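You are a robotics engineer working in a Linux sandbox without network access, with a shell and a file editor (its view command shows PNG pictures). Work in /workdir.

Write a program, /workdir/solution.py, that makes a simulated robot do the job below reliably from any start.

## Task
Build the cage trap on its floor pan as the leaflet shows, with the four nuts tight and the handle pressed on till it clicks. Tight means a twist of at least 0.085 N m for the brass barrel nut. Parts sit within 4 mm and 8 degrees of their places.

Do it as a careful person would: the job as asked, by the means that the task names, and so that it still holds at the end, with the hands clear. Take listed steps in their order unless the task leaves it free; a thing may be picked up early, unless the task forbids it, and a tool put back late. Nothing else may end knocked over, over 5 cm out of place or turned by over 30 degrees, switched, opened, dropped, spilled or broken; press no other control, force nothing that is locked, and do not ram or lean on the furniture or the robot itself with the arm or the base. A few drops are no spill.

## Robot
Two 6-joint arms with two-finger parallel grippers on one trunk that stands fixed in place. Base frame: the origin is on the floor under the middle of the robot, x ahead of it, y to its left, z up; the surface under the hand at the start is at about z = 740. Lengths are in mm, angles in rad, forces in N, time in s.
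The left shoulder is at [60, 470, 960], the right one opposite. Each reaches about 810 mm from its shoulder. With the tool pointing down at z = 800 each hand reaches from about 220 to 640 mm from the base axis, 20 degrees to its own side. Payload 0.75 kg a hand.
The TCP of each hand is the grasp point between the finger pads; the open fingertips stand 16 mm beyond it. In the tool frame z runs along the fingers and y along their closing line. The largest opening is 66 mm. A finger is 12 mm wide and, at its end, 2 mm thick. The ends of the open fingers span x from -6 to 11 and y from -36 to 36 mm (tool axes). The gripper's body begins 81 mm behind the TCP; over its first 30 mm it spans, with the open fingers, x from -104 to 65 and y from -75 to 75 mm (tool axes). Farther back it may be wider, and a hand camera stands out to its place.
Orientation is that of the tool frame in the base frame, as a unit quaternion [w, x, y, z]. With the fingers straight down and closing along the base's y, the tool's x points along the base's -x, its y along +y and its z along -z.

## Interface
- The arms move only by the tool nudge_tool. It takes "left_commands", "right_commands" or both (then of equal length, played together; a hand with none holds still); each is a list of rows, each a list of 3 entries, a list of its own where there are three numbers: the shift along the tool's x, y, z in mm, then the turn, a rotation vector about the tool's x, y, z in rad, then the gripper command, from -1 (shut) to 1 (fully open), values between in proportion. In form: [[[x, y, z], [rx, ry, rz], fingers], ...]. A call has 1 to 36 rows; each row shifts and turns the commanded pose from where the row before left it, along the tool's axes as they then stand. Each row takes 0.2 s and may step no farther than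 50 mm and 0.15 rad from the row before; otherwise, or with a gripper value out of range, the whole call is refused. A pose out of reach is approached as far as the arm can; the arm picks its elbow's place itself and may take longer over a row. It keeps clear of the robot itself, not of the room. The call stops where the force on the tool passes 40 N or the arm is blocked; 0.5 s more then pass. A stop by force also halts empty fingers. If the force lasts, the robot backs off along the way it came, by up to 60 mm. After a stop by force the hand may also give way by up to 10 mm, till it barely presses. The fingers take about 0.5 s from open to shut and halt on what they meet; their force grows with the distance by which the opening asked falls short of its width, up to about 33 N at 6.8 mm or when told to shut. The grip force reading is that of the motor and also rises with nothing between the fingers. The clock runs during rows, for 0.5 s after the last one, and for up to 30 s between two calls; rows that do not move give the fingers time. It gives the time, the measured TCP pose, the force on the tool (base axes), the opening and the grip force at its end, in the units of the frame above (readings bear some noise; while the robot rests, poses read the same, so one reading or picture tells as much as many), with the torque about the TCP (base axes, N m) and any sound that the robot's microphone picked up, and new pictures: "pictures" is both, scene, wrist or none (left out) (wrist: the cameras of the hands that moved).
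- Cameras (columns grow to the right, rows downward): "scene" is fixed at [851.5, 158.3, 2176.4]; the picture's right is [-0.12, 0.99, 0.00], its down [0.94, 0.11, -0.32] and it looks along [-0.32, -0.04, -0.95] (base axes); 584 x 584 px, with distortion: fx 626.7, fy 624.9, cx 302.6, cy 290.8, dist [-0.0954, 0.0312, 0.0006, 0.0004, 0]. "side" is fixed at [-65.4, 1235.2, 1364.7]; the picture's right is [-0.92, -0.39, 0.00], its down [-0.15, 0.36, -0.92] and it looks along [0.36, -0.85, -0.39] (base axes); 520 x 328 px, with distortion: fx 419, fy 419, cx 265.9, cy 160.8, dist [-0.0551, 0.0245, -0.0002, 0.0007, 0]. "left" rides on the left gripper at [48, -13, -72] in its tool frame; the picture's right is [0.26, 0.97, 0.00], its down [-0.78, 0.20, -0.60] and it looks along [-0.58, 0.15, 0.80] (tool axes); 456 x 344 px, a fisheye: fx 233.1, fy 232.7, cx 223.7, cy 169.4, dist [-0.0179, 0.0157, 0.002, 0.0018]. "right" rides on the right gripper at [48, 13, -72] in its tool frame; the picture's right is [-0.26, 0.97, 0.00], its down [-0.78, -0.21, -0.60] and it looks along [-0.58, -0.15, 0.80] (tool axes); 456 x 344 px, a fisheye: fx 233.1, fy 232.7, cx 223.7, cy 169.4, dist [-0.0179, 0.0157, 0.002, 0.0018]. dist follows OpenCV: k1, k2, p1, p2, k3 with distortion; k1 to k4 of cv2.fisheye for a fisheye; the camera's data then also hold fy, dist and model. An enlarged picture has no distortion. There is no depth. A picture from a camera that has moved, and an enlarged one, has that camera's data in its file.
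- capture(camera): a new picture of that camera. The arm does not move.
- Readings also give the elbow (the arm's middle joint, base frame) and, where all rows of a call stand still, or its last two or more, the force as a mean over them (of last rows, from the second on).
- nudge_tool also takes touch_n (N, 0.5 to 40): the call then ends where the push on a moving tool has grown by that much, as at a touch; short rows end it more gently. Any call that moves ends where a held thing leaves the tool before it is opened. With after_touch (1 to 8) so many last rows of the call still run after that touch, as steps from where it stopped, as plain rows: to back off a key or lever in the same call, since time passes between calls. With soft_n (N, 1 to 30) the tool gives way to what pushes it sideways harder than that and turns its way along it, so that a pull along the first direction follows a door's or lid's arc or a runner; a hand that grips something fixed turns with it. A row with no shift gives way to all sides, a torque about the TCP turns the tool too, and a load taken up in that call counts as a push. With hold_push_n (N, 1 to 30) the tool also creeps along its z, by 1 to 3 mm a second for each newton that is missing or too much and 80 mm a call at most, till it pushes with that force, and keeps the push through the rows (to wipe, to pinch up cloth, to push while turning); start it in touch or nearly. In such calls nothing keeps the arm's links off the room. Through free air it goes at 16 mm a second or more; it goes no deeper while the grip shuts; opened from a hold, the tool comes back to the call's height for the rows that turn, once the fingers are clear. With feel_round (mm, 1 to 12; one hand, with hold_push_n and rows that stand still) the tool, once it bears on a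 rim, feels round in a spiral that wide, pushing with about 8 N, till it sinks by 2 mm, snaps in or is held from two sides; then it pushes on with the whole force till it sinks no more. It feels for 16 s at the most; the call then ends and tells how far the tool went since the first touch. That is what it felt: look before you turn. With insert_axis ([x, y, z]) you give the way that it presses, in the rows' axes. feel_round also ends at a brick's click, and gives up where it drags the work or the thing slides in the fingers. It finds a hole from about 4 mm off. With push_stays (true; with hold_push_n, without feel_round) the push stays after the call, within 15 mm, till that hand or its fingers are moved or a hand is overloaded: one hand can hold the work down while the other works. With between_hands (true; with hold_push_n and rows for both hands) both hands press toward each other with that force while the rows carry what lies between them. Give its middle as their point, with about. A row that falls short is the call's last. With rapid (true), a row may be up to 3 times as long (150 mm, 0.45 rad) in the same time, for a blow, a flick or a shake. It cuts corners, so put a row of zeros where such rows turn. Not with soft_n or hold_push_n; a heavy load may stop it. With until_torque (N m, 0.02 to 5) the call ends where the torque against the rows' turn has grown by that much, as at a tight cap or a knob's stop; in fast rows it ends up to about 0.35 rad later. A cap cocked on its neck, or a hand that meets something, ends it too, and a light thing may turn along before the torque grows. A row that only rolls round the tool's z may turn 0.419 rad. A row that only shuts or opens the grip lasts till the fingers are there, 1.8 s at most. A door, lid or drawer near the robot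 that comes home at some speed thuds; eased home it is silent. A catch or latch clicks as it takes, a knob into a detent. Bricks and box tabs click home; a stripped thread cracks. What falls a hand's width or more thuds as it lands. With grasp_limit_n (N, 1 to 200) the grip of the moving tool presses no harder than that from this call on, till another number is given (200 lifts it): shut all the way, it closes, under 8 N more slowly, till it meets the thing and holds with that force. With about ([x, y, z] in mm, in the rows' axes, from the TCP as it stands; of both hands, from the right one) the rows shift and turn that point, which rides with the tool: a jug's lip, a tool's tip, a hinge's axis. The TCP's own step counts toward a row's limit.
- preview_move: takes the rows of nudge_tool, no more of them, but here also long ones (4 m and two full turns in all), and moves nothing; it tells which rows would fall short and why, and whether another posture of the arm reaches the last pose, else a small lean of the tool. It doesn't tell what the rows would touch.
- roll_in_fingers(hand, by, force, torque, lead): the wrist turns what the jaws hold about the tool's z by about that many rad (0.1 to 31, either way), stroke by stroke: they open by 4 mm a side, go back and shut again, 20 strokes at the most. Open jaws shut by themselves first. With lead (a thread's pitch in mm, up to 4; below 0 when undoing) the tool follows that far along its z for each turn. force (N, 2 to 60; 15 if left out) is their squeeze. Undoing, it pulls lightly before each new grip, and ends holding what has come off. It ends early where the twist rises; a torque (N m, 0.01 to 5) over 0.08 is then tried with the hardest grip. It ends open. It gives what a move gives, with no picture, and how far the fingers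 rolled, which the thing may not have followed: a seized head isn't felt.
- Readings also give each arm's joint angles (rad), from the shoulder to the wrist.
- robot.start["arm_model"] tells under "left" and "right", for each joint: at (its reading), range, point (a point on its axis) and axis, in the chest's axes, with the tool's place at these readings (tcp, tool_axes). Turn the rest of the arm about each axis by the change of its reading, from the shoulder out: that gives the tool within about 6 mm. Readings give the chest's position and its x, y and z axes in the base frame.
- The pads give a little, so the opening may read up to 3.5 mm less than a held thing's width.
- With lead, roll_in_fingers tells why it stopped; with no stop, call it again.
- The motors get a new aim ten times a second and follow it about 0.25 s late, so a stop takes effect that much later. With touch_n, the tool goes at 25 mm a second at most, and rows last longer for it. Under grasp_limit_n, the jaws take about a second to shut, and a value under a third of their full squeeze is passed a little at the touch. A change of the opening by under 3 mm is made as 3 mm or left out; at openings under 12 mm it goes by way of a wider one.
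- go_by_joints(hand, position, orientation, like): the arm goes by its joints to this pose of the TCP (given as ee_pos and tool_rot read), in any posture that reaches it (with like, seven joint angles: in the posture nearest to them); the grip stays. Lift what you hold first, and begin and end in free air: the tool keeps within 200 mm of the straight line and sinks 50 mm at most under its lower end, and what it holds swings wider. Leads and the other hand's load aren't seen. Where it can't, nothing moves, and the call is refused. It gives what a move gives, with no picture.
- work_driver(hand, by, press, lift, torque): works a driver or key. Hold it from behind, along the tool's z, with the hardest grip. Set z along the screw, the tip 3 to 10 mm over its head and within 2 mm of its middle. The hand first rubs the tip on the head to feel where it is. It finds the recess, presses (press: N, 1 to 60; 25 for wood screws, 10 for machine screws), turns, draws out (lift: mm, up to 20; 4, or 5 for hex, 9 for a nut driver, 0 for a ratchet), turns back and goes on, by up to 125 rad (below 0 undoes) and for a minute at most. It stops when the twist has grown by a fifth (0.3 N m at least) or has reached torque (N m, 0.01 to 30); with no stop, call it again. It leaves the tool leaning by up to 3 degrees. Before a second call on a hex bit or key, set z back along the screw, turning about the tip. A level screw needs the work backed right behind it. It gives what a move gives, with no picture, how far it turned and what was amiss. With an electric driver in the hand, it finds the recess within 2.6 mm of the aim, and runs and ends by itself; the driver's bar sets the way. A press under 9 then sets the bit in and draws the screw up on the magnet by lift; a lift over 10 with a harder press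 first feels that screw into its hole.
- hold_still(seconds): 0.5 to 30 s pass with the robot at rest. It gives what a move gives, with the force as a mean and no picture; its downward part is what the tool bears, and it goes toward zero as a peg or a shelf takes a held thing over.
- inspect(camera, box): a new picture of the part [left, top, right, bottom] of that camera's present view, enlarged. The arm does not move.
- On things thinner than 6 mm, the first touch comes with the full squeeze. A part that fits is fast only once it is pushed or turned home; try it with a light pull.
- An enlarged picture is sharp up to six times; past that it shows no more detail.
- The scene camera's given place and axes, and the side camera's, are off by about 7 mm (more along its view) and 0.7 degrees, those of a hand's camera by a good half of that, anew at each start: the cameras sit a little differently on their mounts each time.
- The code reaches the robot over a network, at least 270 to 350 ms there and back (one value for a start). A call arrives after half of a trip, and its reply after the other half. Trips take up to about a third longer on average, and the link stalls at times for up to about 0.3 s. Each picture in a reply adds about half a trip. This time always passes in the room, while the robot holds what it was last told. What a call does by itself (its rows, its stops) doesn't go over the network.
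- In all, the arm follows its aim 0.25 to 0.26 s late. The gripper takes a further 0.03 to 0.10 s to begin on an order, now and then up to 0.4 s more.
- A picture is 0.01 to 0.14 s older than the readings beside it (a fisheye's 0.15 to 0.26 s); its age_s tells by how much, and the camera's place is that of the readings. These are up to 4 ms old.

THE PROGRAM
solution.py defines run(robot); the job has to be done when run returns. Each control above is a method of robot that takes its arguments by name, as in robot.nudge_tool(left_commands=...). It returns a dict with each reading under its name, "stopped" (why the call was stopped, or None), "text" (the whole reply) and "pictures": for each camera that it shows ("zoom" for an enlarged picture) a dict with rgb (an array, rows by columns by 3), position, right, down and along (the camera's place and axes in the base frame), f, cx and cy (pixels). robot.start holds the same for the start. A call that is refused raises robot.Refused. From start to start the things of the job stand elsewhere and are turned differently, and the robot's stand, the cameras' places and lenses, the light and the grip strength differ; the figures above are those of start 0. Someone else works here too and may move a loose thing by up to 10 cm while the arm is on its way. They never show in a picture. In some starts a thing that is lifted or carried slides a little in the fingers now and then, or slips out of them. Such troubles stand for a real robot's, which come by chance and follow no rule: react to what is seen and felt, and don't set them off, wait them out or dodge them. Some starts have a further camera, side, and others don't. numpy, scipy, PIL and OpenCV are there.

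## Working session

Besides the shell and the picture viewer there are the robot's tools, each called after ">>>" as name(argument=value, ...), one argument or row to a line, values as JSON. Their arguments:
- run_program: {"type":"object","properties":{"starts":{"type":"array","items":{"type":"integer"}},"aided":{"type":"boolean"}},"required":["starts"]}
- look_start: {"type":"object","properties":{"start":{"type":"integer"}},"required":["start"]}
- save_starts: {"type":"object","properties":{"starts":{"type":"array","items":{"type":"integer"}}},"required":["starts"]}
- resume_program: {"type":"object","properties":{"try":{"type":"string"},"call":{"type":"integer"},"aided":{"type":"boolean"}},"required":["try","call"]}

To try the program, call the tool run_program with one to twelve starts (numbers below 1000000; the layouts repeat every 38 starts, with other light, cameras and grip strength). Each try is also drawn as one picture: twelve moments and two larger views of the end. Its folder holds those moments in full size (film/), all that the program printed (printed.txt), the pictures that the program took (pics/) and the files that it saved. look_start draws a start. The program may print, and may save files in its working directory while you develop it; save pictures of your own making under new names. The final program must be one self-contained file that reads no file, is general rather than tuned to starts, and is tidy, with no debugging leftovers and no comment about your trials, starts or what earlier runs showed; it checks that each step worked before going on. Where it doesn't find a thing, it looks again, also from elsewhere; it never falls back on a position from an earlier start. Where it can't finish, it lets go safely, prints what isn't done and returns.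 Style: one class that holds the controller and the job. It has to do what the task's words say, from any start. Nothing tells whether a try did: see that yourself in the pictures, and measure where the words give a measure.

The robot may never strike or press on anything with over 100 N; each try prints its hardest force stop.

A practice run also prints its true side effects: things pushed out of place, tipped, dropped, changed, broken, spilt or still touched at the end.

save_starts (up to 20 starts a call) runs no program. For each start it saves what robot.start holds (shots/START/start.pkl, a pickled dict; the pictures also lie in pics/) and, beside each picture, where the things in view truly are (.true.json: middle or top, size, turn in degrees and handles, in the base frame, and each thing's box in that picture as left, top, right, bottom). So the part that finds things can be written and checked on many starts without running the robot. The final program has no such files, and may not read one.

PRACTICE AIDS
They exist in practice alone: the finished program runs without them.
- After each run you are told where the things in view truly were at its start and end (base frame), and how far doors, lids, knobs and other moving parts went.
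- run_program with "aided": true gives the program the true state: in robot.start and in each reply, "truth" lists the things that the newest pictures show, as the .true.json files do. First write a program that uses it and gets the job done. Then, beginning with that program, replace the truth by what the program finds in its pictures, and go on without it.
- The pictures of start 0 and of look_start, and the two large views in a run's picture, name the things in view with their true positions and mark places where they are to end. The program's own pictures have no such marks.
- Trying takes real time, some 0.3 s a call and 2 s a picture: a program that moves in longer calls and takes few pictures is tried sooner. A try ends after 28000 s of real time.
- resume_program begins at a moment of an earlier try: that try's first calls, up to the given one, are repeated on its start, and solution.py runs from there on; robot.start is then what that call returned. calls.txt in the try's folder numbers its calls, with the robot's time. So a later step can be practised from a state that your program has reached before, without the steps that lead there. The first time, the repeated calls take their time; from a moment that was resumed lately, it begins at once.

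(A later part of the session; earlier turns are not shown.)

```bash
cd /workdir && wc -l src/*.py tools/*.py dev/*.py
```

```text
   214 src/a_head.py
   287 src/b_kit.py
   269 src/c_motion.py
   201 src/d_vision.py
    50 src/e_calib.py
   129 src/f_find.py
   142 src/g_plan.py
   308 src/h_job.py
     7 tools/build.py
    33 tools/calan.py
    32 tools/calan2.py
    29 tools/calfit.py
     4 tools/ed.py
    75 tools/geo.py
    36 tools/kin.py
    84 tools/meas.py
    82 tools/mock.py
    13 tools/mont.py
    15 tools/off.py
    14 tools/ortho.py
    15 tools/rect.py
    39 tools/t_find.py
    24 tools/t_plan.py
    35 tools/t_reach.py
    24 tools/t_reg.py
   111 dev/e1.py
    14 dev/e2.py
    30 dev/e3.py
    21 dev/e4.py
    22 dev/e5.py
   123 dev/harness.py
     7 dev/job.py
  2489 total
```

```bash
cd /workdir && cat src/a_head.py src/b_kit.py
```

```text
"""Builds the cage trap on its floor pan with two arms.

Lengths are in mm, angles in rad. Poses are 4 x 4 matrices in the kit frame: its origin is on the
board under the middle of the pan, z points up and -y toward the trap's door.

The cameras and arms are first calibrated against the jig (board, racks and pan). Each part is then
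found by fitting its edge model to pictures, gripped, measured again in the fingers, lowered into
its place and checked there.
"""
import functools
import itertools
from types import SimpleNamespace as Record

import cv2
import numpy as np
from numpy.linalg import inv, norm
from scipy.spatial.transform import Rotation

X, Y, Z = range(3)
SIDES = (-1, 1)
CORNERS = tuple(itertools.product(SIDES, SIDES))


# ---------------------------------------------------------------- poses

def shift(offset):
    """The translation by each offset."""
    pose = np.tile(np.eye(4), np.shape(offset)[:-1] + (1, 1))
    pose[..., :3, 3] = offset
    return pose


def rise(height):
    """The translation along z by each height."""
    return shift(np.multiply.outer(height, [0, 0, 1]))


def turn(axis, angle):
    """The rotation about a coordinate axis by each angle."""
    pose = np.tile(np.eye(4), np.shape(angle) + (1, 1))
    a, b = (axis + 1) % 3, (axis + 2) % 3
    pose[..., a, a] = pose[..., b, b] = np.cos(angle)
    pose[..., b, a], pose[..., a, b] = np.sin(angle), -np.sin(angle)
    return pose


def motion(step, pivot=np.zeros(3)):
    """The rigid motion for each step: a shift and a rotation vector about the pivot."""
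    pose = shift(step[..., :3] + pivot)
    pose[..., :3, :3] = Rotation.from_rotvec(step[..., 3:].reshape(-1, 3)).as_matrix().reshape(pose[..., :3, :3].shape)
    return pose @ shift(-pivot)


def between(start, end):
    """The shift and rotation vector that lead from one pose to another."""
    spin = Rotation.from_matrix(end[..., :3, :3] @ np.swapaxes(start[..., :3, :3], -1, -2))
    return np.concatenate([end[..., :3, 3] - start[..., :3, 3], spin.as_rotvec()], -1)


def is_near(pose, other, mm, rad):
    return bool((norm(between(pose, other).reshape(2, 3), axis=1) < [mm, rad]).all())


def apply(pose, points):
    """Points of a frame in the coordinates of its parent."""
    origin = pose[..., :3, 3] if np.ndim(points) == 1 else pose[..., None, :3, 3]
    return points @ np.swapaxes(pose[..., :3, :3], -1, -2) + origin


def unit(vectors):
    return vectors / (norm(vectors, axis=-1, keepdims=True) + 1e-12)


def grid(*axes):
    return np.array(list(itertools.product(*axes)), float)


def ranked(costs):
    """The indices of the finite costs, from the lowest up."""
    order = np.argsort(costs, axis=None)[:np.isfinite(costs).sum()]
    return list(zip(*np.unravel_index(order, costs.shape)))


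def spread(mm, rad):
    """The covariance of a step with these standard deviations."""
    return np.diag(np.r_[np.ones(3) * mm, np.ones(3) * rad] ** 2)


# ---------------------------------------------------------------- solids

def solid(x, y, z, axis=None, edges="all"):
    """A box, or the cylinder along an axis that fills it. An extent is (low, high) or a half width.

    edges tells what pictures show of it: "all", "sides" (a cylinder without its rims) or "none".
    """
    low, high = np.array([sorted(span) if np.ndim(span) else (-span, span) for span in (x, y, z)], float).T
    order = [X, Y, Z] if axis is None else [(axis + 1) % 3, (axis + 2) % 3, axis]
    pose = shift((low + high) / 2)
    pose[:3, :3] = np.eye(3)[:, order]
    return Record(pose=pose, half=((high - low) / 2)[order], round=axis is not None, edges=edges)


def varied(record, **changes):
    return Record(**{**vars(record), **changes})


def placed(pose, records):
    return [varied(each, pose=pose @ each.pose) for each in records]


def grown(solids, margin):
    return [varied(each, half=each.half + margin) for each in solids]


def at(x, y, *solids):
    return placed(shift([x, y, 0]), solids)


def packed(solids):
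    """The poses, half sizes and roundness of solids as arrays."""
    return tuple(np.array([getattr(each, key) for each in solids]) for key in ("pose", "half", "round"))


def distance(solids, points, limit=30.0):
    """The signed distance from each point to the nearest solid, up to a limit."""
    result = np.full(len(points), limit)
    poses, halves, rounds = packed(solids)
    centres, reaches = poses[:, :3, 3], np.einsum("nij,nj->ni", abs(poses[:, :3, :3]), halves) + limit
    points = np.ascontiguousarray(points.T)
    for k in np.flatnonzero(((centres + reaches > points.min(1)) & (centres - reaches < points.max(1))).all(1)):
        near = np.flatnonzero((abs(points[1:] - centres[k, 1:, None]) < reaches[k, 1:, None]).all(0))
        local = abs(poses[k, :3, :3].T @ (points[:, near] - centres[k, :, None]))
        if rounds[k]:
            gaps = np.array([np.hypot(local[X], local[Y]), local[Z]]) - halves[k, 1:, None]
        else:
            gaps = local - halves[k, :, None]
        result[near] = np.minimum(result[near], norm(np.maximum(gaps, 0), axis=0) + np.minimum(gaps.max(0), 0))
    return result


def hidden(solids, points, eye):
    """Whether a solid lies between each point and the eye."""
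    poses, halves, rounds = packed(solids)
    centres = poses[:, :3, 3] - eye
    ray, k = np.nonzero((centres ** 2).sum(1) - (unit(points - eye) @ centres.T) ** 2 < (halves ** 2).sum(1))
    start = np.einsum("ni,nij->nj", -centres, poses[:, :3, :3])[k]
    way = np.einsum("ni,nij->nj", points[ray] - eye, poses[k, :3, :3]) + 1e-9
    half, is_round = halves[k] - 0.15, rounds[k, None] & [True, True, False]
    square = (way[:, :2] ** 2).sum(1, keepdims=True)
    closest = -(start * way)[:, :2].sum(1, keepdims=True) / square
    chord = (half[:, :1] ** 2 - ((start + closest * way)[:, :2] ** 2).sum(1, keepdims=True)) / square
    middle = np.where(is_round, closest, -start / way)
    reach = np.where(is_round, np.sign(chord) * np.sqrt(abs(chord)), half / abs(way))
    crossed = np.maximum((middle - reach).max(1), 0) < np.minimum((middle + reach).min(1), 1)
    return np.bincount(ray[crossed], minlength=len(points)) > 0


def circle(radius, z):
    """Points about 0.7 mm apart on a level circle, and its tangents there."""
    angle = np.linspace(0, 2 * np.pi, int(9 * radius), endpoint=False)
    cos, sin = np.cos(angle), np.sin(angle)
    return np.c_[radius * cos, radius * sin, 0 * angle + z], np.c_[-sin, cos, 0 * angle]


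def edge_samples(solids, holes):
    """Rows of point, tangent and radius; a radius marks an axis whose contour depends on the view."""
    rows = []
    for x, y, z, radius in holes:
        points, tangents = circle(radius, z)
        rows.append(np.c_[points + [x, y, 0], tangents, np.zeros(len(points))])
    for each in solids:
        creases = []
        if each.round and each.edges != "none":
            axis = apply(each.pose, grid([0], [0], np.arange(0.5 - each.half[Z], each.half[Z])))
            rows += [np.c_[axis, np.tile([*each.pose[:3, Z], side * each.half[X]], (len(axis), 1))] for side in SIDES]
        if each.round and each.edges == "all":
            creases = [(*circle(each.half[X], side * each.half[Z]), np.eye(3)[Z]) for side in SIDES]
        elif each.edges == "all":
            for axis in (X, Y, Z):
                points = grid(*[np.arange(0.5 - h, h) if k == axis else (-h, h) for k, h in enumerate(each.half)])
                creases.append((points, np.tile(np.eye(3)[axis], (len(points), 1)), np.eye(3)[axis - 1]))
        for points, tangents, across in creases:
            # An edge shows where one or three of the four quarters around it are filled.
            quarters = [points + 0.2 * (a * across + b * np.cross(tangents, across)) for a, b in CORNERS]
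            real = sum(distance(solids, apply(each.pose, quarter), 1.0) < 0 for quarter in quarters) % 2 == 1
            rows.append(np.c_[apply(each.pose, points), tangents @ each.pose[:3, :3].T, np.zeros(len(points))][real])
    return np.concatenate(rows)


def skin(solids, spacing):
    """Points that cover the surfaces of solids."""
    patches = []
    for each in solids:
        points = grid(*[np.linspace(-1, 1, 2 + each.round + int(2 * h / spacing)) for h in each.half])
        points = points[abs(points).max(1) == 1]
        if each.round:
            points[:, :2] = unit(points[:, :2]) * abs(points[:, :2]).max(1, keepdims=True)
        patches.append(apply(each.pose, points * each.half))
    return np.concatenate(patches)


def shape(solids, holes=(), painted=None, **facts):
    """A body's model; so many of its solids are painted in its colour.

    The facts of a part are its name, colour and mass (kg), its grasps, the orientations in which it rests,
    its likes (the poses in which it is the same), the squeeze that it bears (N), whether a finger fits into
    it, whether it goes into grooves, and by how much it may lean and be short of its seat when it is let go.
    """
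    points, paint = skin(solids, 6), skin(solids[:painted], 4)
    low, high = points.min(0), points.max(0)
    return varied(Record(solids=solids, edges=edge_samples(solids, holes), skin=points,
                         paint=0.8 * paint[::1 + len(paint) // 80] + 0.2 * paint.mean(0),
                         corners=grid(*zip(low, high)), middle=(low + high) / 2,
                         squeeze=200, hollow=False, slotted=False, lean=0.0, drops=(0,)), **facts)
# ---------------------------------------------------------------- the kit

TABLE = -18.0
BOARD = ((-199.7, 119.7), (-439.7, 439.7))
BOARD_COLOUR = np.array([118.0, 94.0, 75.0])
RODS = ((52, 110), (52, -110), (-52, 110), (-52, -110))
ROD_TOP = 122.0
NUT_SEAT, THREAD = 111.0, 5.3  # the height of a tight nut, and how far above that the thread takes it
PITCH, TIGHT, SNAP = 0.8, 0.13, 6.0
PINCH = np.array([3.0, 0.0, 11.0])  # the middle of the pads' contact, in the tool frame
UPRIGHT = np.eye(4)[None]
SEATED = (3.3, 0.12)  # how far off and askew a part may sit
TRAP = solid(66, 123, (0, 111))

# The ranges of red over green, green over blue and green, in a picture balanced on the board.
YELLOW = ((0.95, 1.5), (1.6, 99), (45, 999))
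RED = ((1.52, 99), (0.3, 99), (8, 999))
BLUE = ((0, 0.95), (0, 0.8), (20, 999))
GREEN = ((0, 0.9), (0.9, 1.7), (20, 999))
GREY = ((0.85, 1.1), (0.85, 1.1), (80, 999))
BLACK = ((0.75, 1.13), (0.8, 1.2), (2, 125))


def ground(points):
    """The height of the board or the table under each point."""
    low, high = np.transpose(BOARD)
    return np.where(((points[..., :2] > low) & (points[..., :2] < high)).all(-1), 0, TABLE)


def is_upright(pose):
    return abs(pose[Z, Z]) > 0.998


def spun(poses, count, span=2 * np.pi):
    """Each pose in so many headings, evenly spread over a span."""
    return (turn(Z, np.arange(count) * span / count)[:, None] @ poses).reshape(-1, 4, 4)


def rack(x, y, half_length, yaw):
    """A wooden rack with a slot for one panel."""
    rails = [solid(half_length + 9, (2.2 * side, 9 * side), (0, 16)) for side in SIDES]
    ends = [solid(((half_length + 1) * side, (half_length + 9) * side), 2.2, (0, 16)) for side in SIDES]
    return placed(shift([x, y, 0]) @ turn(Z, yaw), rails + ends)


def jig():
    """Everything that stays put: the board, the racks and the pan between its cleats."""
    solids = [solid(*BOARD, (TABLE, 0)), solid(65.7, 124.7, (0, 3)),
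              solid(42, (47, 57), (3, 17)), *at(0, 82, solid(22, 22, (3, 8.5), Z)),
              *rack(20, 300, 102, np.pi / 2), *rack(85, 300, 102, np.pi / 2),
              *rack(-105, 385, 44, 0), *rack(-105, 315, 38, 0), *rack(-105, 245, 44, 0)]
    for side in SIDES:
        solids += at(73 * side, 0, solid(5.8, 39.8, (0, 7.9))) + at(0, 132 * side, solid(24.8, 5.8, (0, 7.9)))
        solids += at(52 * side, 0, solid(1.4, 102, (3, 7))) + at(0, 110 * side, solid(44, 1.4, (3, 7)))
        solids += at(24 * side, 20, solid(2, 2, (3, 13.5), Z))
        solids += at(45, -300 + 66 * side, solid(60, 5, (0, 12), edges="none"))
    for x, y in RODS:
        solids += at(x, y, solid(2.5, 2.5, (3, ROD_TOP - 1), Z, "sides"))
    return shape(solids + at(-145, 122.5, solid(36, 36, (0, 8), edges="none")), [(0, 82, 8.5, 18)])


def grasps(width, points, headings, lean, cost=0.0, frame=np.eye(4), depth=0.0):
    """The ways to pinch at each point: closing across a heading, and leaning along it by up to so many degrees."""
    tilts = [tilt for tilt in np.arange(-180, 180, 7.5) if abs(tilt) <= lean]
    return [Record(width=width, cost=cost, pose=shift(point) @ frame @ turn(Z, np.radians(heading))
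                   @ turn(Y, np.radians(180 - tilt)) @ rise(depth) @ shift(-PINCH))
            for point in points for heading in headings for tilt in tilts]


def mesh_panel(name, half_length, height, colour, drops):
    frame = [solid(half_length, 1.5, (z, z + 3), X, "sides") for z in (0, height - 3)]
    frame += [solid((half_length * side, (half_length - 3) * side), 1.5, (0, height), Z, "sides") for side in SIDES]
    along = (half_length - 14) * np.sin(np.linspace(-1.4, 1.4, 7 if half_length > 60 else 3))
    return shape(frame + [solid(half_length - 4, 0.6, (4, height - 4), edges="none")], name=name, colour=colour,
                 mass=4e-6 * half_length * height, likes=spun(UPRIGHT, 2), slotted=True, drops=drops,
                 grasps=grasps(3, grid(along, [0], [height - 16]), (0, 180), 90)
                 + grasps(3, grid(along, [0], [height - 8]), (0, 180), 90, 0.8),
                 rests=spun(turn(X, [0, np.pi / 2]), 24, np.pi))


def post():
    lips = [solid((7, 13), (2.1 * side, 7 * side), (0, 105)) for side in SIDES]
    return shape([solid(7, 7, (0, 105))] + lips + placed(turn(Z, -np.pi / 2), lips), [(0, 0, 0, 3.2), (0, 0, 105, 3.2)],
                 name="corner post", colour=GREY, mass=0.05, likes=UPRIGHT, drops=(0, 10),
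                 grasps=grasps(20, grid([0], [-3], (90, 50)), (0, 180), 120)
                 + grasps(20, grid([3], [0], (90, 50)), (90, -90), 120)
                 + grasps(24, grid([1.5], [-1.5], (90, 50)), (45, -135), 90, 1.5, depth=4),
                 rests=spun(np.r_[UPRIGHT, turn(Y, np.pi / 2) @ spun(UPRIGHT, 4)], 36))


def roof():
    solids = [solid(46, (104, 120), (0, 3)), solid(46, (-106, -94), (0, 3)), solid(12, (-94, 104), (0, 3)),
              solid(7.8, (0, 40), (3, 20)), *at(0, 20, solid(4, 4, (20, 31.5), Z)),
              *at(0, -52, solid(2, 2, (3, 21.5), Z))]
    for side in SIDES:
        solids += [solid((46 * side, 63 * side), 120, (0, 3)), solid((2.5 * side, 6.3 * side), (-93, -87), (3, 11)),
                   solid((13 * side, 45 * side), (-93, 103), (0.5, 1.5), edges="none")]
    return shape(solids, [(x, y, z, 3.5) for x, y in RODS for z in (0, 3)],
                 name="roof", colour=GREY, mass=0.1, likes=UPRIGHT, rests=spun(UPRIGHT, 120),
                 grasps=grasps(16, grid([0], (7, 33), [13]), (90, -90), 53) + grasps(40, [(0, 20, 13)], (0, 180), 75))


def treadle():
    return shape([solid(34, 42.5, (0, 2)), solid(16, (39.5, 42.5), (2, 24))],
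                 [(24 * side, 27.5, 2, 3.1) for side in SIDES], name="treadle", colour=YELLOW, mass=0.02,
                 likes=UPRIGHT, lean=0.07, drops=(0, 3, 6), rests=spun(UPRIGHT, 48),
                 grasps=grasps(3, grid((-7, 0), [41], [12.5]), (0, 180), 53)
                 + grasps(3, grid((-10, 0, 10), [41], [18]), (0, 180), 68, 0.5)
                 + grasps(32, grid([0], [41], (12.5, 18)), (90, -90), 68, 1.0))


def shutter():
    return shape([solid(44, 1.5, (0, 100)), solid(20, 1.5, (100, 135))], name="shutter", colour=RED, mass=0.03,
                 likes=spun(UPRIGHT, 2), slotted=True, drops=(0, 8), rests=spun(turn(X, [0, np.pi / 2]), 48),
                 grasps=grasps(3, [(0, 0, 126), (-11, 0, 122), (11, 0, 122), (-28, 0, 80), (28, 0, 80)], (0, 180), 90))


def cup():
    by_wall = grasps(3, [(0, 16, 19)], (0, 180), 60, 1.5)
    return shape([solid(17, 17, (0, 26), Z)], [(0, 0, 26, 15.5)], name="bait cup", colour=RED, mass=0.01, squeeze=12,
                 likes=spun(UPRIGHT, 24), hollow=True, lean=0.1, drops=(0, 3),
                 grasps=grasps(34, [(0, 0, 19)], range(0, 360, 30), 60)
                 + [hold for like in spun(UPRIGHT, 8) for hold in placed(like, by_wall)],
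                 rests=np.r_[UPRIGHT, spun(turn(Y, [0.35, 0.7, 1.1, np.pi / 2]), 16)])


def nut():
    over, headings = turn(Y, np.pi), range(0, 360, 30)
    return shape([solid(7, 7, (0.8, 15.2), Z), solid(6.4, 6.4, (0, 16), Z)], [(0, 0, 0, 3.05), (0, 0, 16, 3.05)],
                 name="nut", colour=YELLOW, mass=0.015, likes=spun(np.array([np.eye(4), rise(16) @ over]), 24),
                 grasps=grasps(14, [(0, 0, 10)], headings, 53) + grasps(14, [(0, 0, 6)], (0, 180), 53, frame=over),
                 rests=np.r_[UPRIGHT, spun(turn(Y, [np.pi / 2]), 12, np.pi)])


def lever():
    return shape([solid(6.9, 6.9, (0, 15.7), Z), solid(1.2, (-50, -7), (1.6, 4), Y, "sides"),
                  solid(1.2, (-53.2, -50.8), (4, 15), Z)], [(0, 0, 0, 2.6), (0, 0, 15.7, 2.6)],
                 name="lever", colour=BLUE, mass=0.01, likes=UPRIGHT, painted=1,
                 grasps=grasps(14, [(0, 0, 10)], (0, 30, 150, 180, 210, 330), 75)
                 + grasps(14, [(0, 0, 12.5)], (60, 90, 120, 240, 270, 300), 75, 0.3),
                 rests=spun(np.r_[turn(Y, [0, np.pi / 2, -np.pi / 2]), turn(X, [-0.45])], 36))


def handle():
    """A bar with rounded edges on a round socket."""
    core, radius, bar = np.array([(-4.7, 4.7), (-35.6, 35.6), (18.6, 25.8)]), 4, []
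    for axis in (X, Y, Z):
        bar.append(solid(*(core + np.outer(np.eye(3)[axis], SIDES) * (radius + 0.1)), edges="none"))
        spans = [[ends] if k == axis else np.add.outer(ends, [-radius, radius]) for k, ends in enumerate(core)]
        bar += [solid(*extents, axis, "sides") for extents in itertools.product(*spans)]
    return shape(bar + [solid(8.7, 8.7, (0, 14.6), Z)], name="handle", colour=BLACK, mass=0.02, likes=spun(UPRIGHT, 2),
                 grasps=grasps(18, [(0, 0, 22)], (90, -90), 90) + grasps(18, grid([0], (-28, 28), [22]), (90, -90), 90, 2)
                 + grasps(15, grid([0], (-28, 28), [22.5]), (90, -90), 180, frame=turn(Y, np.pi / 2)), drops=(SNAP,),
                 rests=np.r_[spun(UPRIGHT, 18, np.pi), spun(turn(X, [-0.3, 0, 0.3]) @ turn(Y, np.pi / 2), 36)])


def site(x, y, z, entry=0.0, quarters=0):
    """A part's place, turned by so many quarters; going down, the part enters it this far above."""
    return Record(pose=shift([x, y, z]) @ turn(Z, quarters * np.pi / 2), entry=entry, aloft=False, drop=0, cost=0)


def leaflet():
    """The steps in their order: a part's shape, the places that the jig has for it, and its seats in the trap."""
    return [
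        (treadle(), [site(-145, 122.5, 8, 8)], [site(0, -7.5, 3, 11)]),
        (cup(), [None], [site(0, 82, 3, 5.5)]),
        (mesh_panel("bait guard", 38, 62, GREY, (0,)), [site(-105, 315, 0, 16)], [site(0, 52, 3, 14)]),
        (post(), [site(-85, -200 - 62 * k, 0) for k in range(4)],
         [site(x, y, 3, ROD_TOP - 3, quarters) for (x, y), quarters in zip(RODS, (-1, 2, 0, 1))]),
        (mesh_panel("long panel", 102, 100, GREEN, (0, 8, 16, 25, 35)), [site(x, 300, 0, 16, 1) for x in (20, 85)],
         [site(x, 0, 7, 101, 1) for x in (52, -52)]),
        (mesh_panel("end panel", 44, 100, GREEN, (0, 8, 16)), [site(-105, 385, 0, 16)], [site(0, 110, 7, 101)]),
        (roof(), [site(45, -300, 12)], [site(0, 0, 108, ROD_TOP - 108)]),
        (nut(), [None] * 4, [site(x, y, NUT_SEAT + THREAD, ROD_TOP - NUT_SEAT - THREAD) for x, y in RODS]),
        (handle(), [None], [site(0, 20, 128, 12)]),
        (lever(), [None], [site(0, -52, 111, 18.5)]),
        (shutter(), [site(-105, 245, 0, 16)], [site(0, -110, 7, 120)]),
    ]


# ---------------------------------------------------------------- the robot

LINKS = ((Z, (0, 0, 0)), (Y, (0, 0, 0)), (Y, (59.55, 0, 300)), (Z, (0, 0, 300)), (Y, (0, 0, 0)), (Z, (0, 0, 199.7)))
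JOINT_LOW = np.array([-2.2, -1.6, 0.40, -2.6, 0.25, -2.98])
JOINT_HIGH = np.array([2.2, 1.21, 2.75, 2.6, 2.13, 2.98])
MASSES = ((1, 0.9, (42, 0, 210)), (2, 0.35, (0, 0, 120)), (3, 0.45, (0, 0, -45)), (5, 0.9, (-8, 0, -115)))  # link, kg
SAG = np.array([0, 2.3, 1.9, 10, 7, 10]) * 1e-3  # rad that a joint yields for each N m
STICTION = np.array([2.5, 5.5, 5.2, 1.8, 2.4, 2]) * 1e-3  # rad by which a moving joint trails its command
STICTION_GAIN = np.array([0, 1.1, 0, 0, 0, 0]) * 1e-3  # and what each N m adds to that
LEAST_STEP = np.array([3, 3, 5, 7, 7, 20]) * 1e-4  # rad; a joint that is to move less is not pushed fully
WIDE = 66.0
BACK, HOVER = 45.0, 15.0  # how far a hand stands off before a grip, and a part above its entry
LEAN = 0.22  # the most that a hand may lean away from a grasp so as to reach it
PLAYS = {20: 0.0, 12: 0.4, 7: 2.0}  # how much wider than a part the jaws may come to it, and how awkward that is
SURE_MATCH, FOUND_MATCH = 0.33, 0.42  # the share of its edges that shows a part where it is expected, and anywhere
JITTER = spread(0.12, 0.0006)  # what the readings leave open of a camera's pose


def chain(joints):
    """The frame after each joint, from the shoulder; the last one is the tool's."""
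    frames = [np.eye(4)]
    for k, (axis, offset) in enumerate(LINKS):
        frames.append(frames[-1] @ shift(offset) @ turn(axis, joints[..., k]))
    return np.stack(frames[1:], -3)


def hinges(frames):
    """A point on each joint's axis, and that axis."""
    return frames[..., :3, 3], np.stack([frames[..., k, :3, axis] for k, (axis, _) in enumerate(LINKS)], -2)


def unchain(tools):
    """The joint angles for tool poses in the shoulder's frame; out of reach the arm is stretched."""
    (ahead, _, up), forearm, hand = LINKS[2][1], LINKS[3][1][Z], LINKS[5][1][Z]
    upper, bend = np.hypot(ahead, up), np.arctan2(ahead, up)
    x, y, z = np.moveaxis(apply(tools, np.array([0, 0, -hand])), -1, 0)
    elbow = np.arccos(np.clip((x * x + y * y + z * z - upper ** 2 - forearm ** 2) / (2 * upper * forearm), -1, 1))
    waist = np.arctan2(y, x)
    lean = np.arctan2(np.hypot(x, y), z) - np.arctan2(forearm * np.sin(elbow), upper + forearm * np.cos(elbow))
    wrist = turn(Y, -lean - elbow) @ turn(Z, -waist) @ tools
    return np.stack([waist, lean - bend, elbow + bend, np.arctan2(wrist[..., 1, 2], wrist[..., 0, 2]),
                     np.arccos(np.clip(wrist[..., 2, 2], -1, 1)), np.arctan2(wrist[..., 2, 1], -wrist[..., 2, 0])], -1)


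def shortfall(tools):
    """By how much the wrist is out of reach for tool poses in the shoulder's frame."""
    wrists = apply(tools, -np.array(LINKS[5][1]))
    far = norm(wrists, axis=-1)
    return far - 605.8 * np.cos(np.maximum(np.arccos(wrists[..., Z] / far) - 1.37, 0.14))


def leaned(tools, most):
    """Tool poses in the shoulder's frame, turned about the pinch by up to this angle till they are in reach."""
    lack = shortfall(tools)
    if not most or lack.max() < 0:
        return tools
    pinch = apply(tools, PINCH)
    step = np.concatenate([0 * pinch, most * unit(np.cross(tools[..., :3, Z], pinch))], -1)
    gain = np.maximum(lack - shortfall(motion(step, pinch) @ tools), 1e-6)
    return motion(step * np.clip(lack / gain, 0, 1)[..., None], pinch) @ tools


def gravity_torque(joints, load):
    """The torque (N m) that the arm's weight and a load (kg) put on each joint."""
    frames = chain(joints)
    pivots, axes = hinges(frames)
    torque = np.zeros(joints.shape)
    for link, mass, centre in MASSES + ((5, load, PINCH),):
        levers = apply(frames[..., link, :, :], np.array(centre))[..., None, :] - pivots
        torque[..., :link + 1] += (np.cross(levers, [0, 0, -9.81e-3 * mass]) * axes).sum(-1)[..., :link + 1]
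    return torque


def finger_section(z):
    """A finger's span in x, and in y from its tip's inner face, at this z of the tool."""
    stations = ((-80, -24, 22, 8, 30), (-55, -28, 28, 8, 30), (-35, -21, 20, 5.5, 26), (16, -2.5, 8.5, 0, 2))
    heights, *spans = np.transpose(stations)
    return np.reshape([np.interp(z, heights, span) for span in spans], (2, 2))


def finger_solids(opening):
    """Boxes that enclose both fingers."""
    solids = []
    for back, front in itertools.pairwise((-80, -55, -38, -22, -10, 0, 9, 16.5)):
        both = np.c_[finger_section(back), finger_section(front)]
        x, y = np.c_[both.min(1), both.max(1)]
        solids += [solid(x, side * (y + opening / 2), (back, front)) for side in SIDES]
    return solids


def finger_skin():
    """Points on the shut finger at +y, closer together toward its tip."""
    slices = [(z, solid(*finger_section(z), (z, z))) for z in (16, 12, 7, 1, -6, -14, -23, -33, -44, -56, -70)]
    return np.concatenate([np.unique(skin([section], 4 + (16 - z) / 7), axis=0) for z, section in slices])


PALM = [solid((-23, 21), 76, (-110, -79)), solid((-39, 28), 30, (-138, -88)), solid((-70, -39), 16, (-140, -112)),
        solid((-114, -65), 27, (-147, -99))]
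LENS = {side: [solid((20, 64), (4 * side, -28 * side), (-94, -66))] for side in SIDES}
LIMBS = ((1, solid((-30, 85), 45, (0, 330))), (2, solid(25, 40, (0, 180))), (3, solid(24, 48, (-120, 22))),
         (4, solid((-25, 42), 36, (0, 62))))
STAND = [solid((-400, 175), 610, (760, 836)), solid((-260, -140), 60, (836, 1800), Z)]  # in the robot's base frame
STAND += [solid((-30, 150), (380 * side, 560 * side), (836, 985), Z) for side in SIDES]
ROOM = [solid((-245, 700), 900, (TABLE - 40, TABLE)), solid((160, 500), 380, (TABLE, 60)),
        solid((180, 500), 380, (60, 150)), solid((205, 500), 380, (150, 320)), solid((20, 320), (-760, -470), (TABLE, 35))]
```

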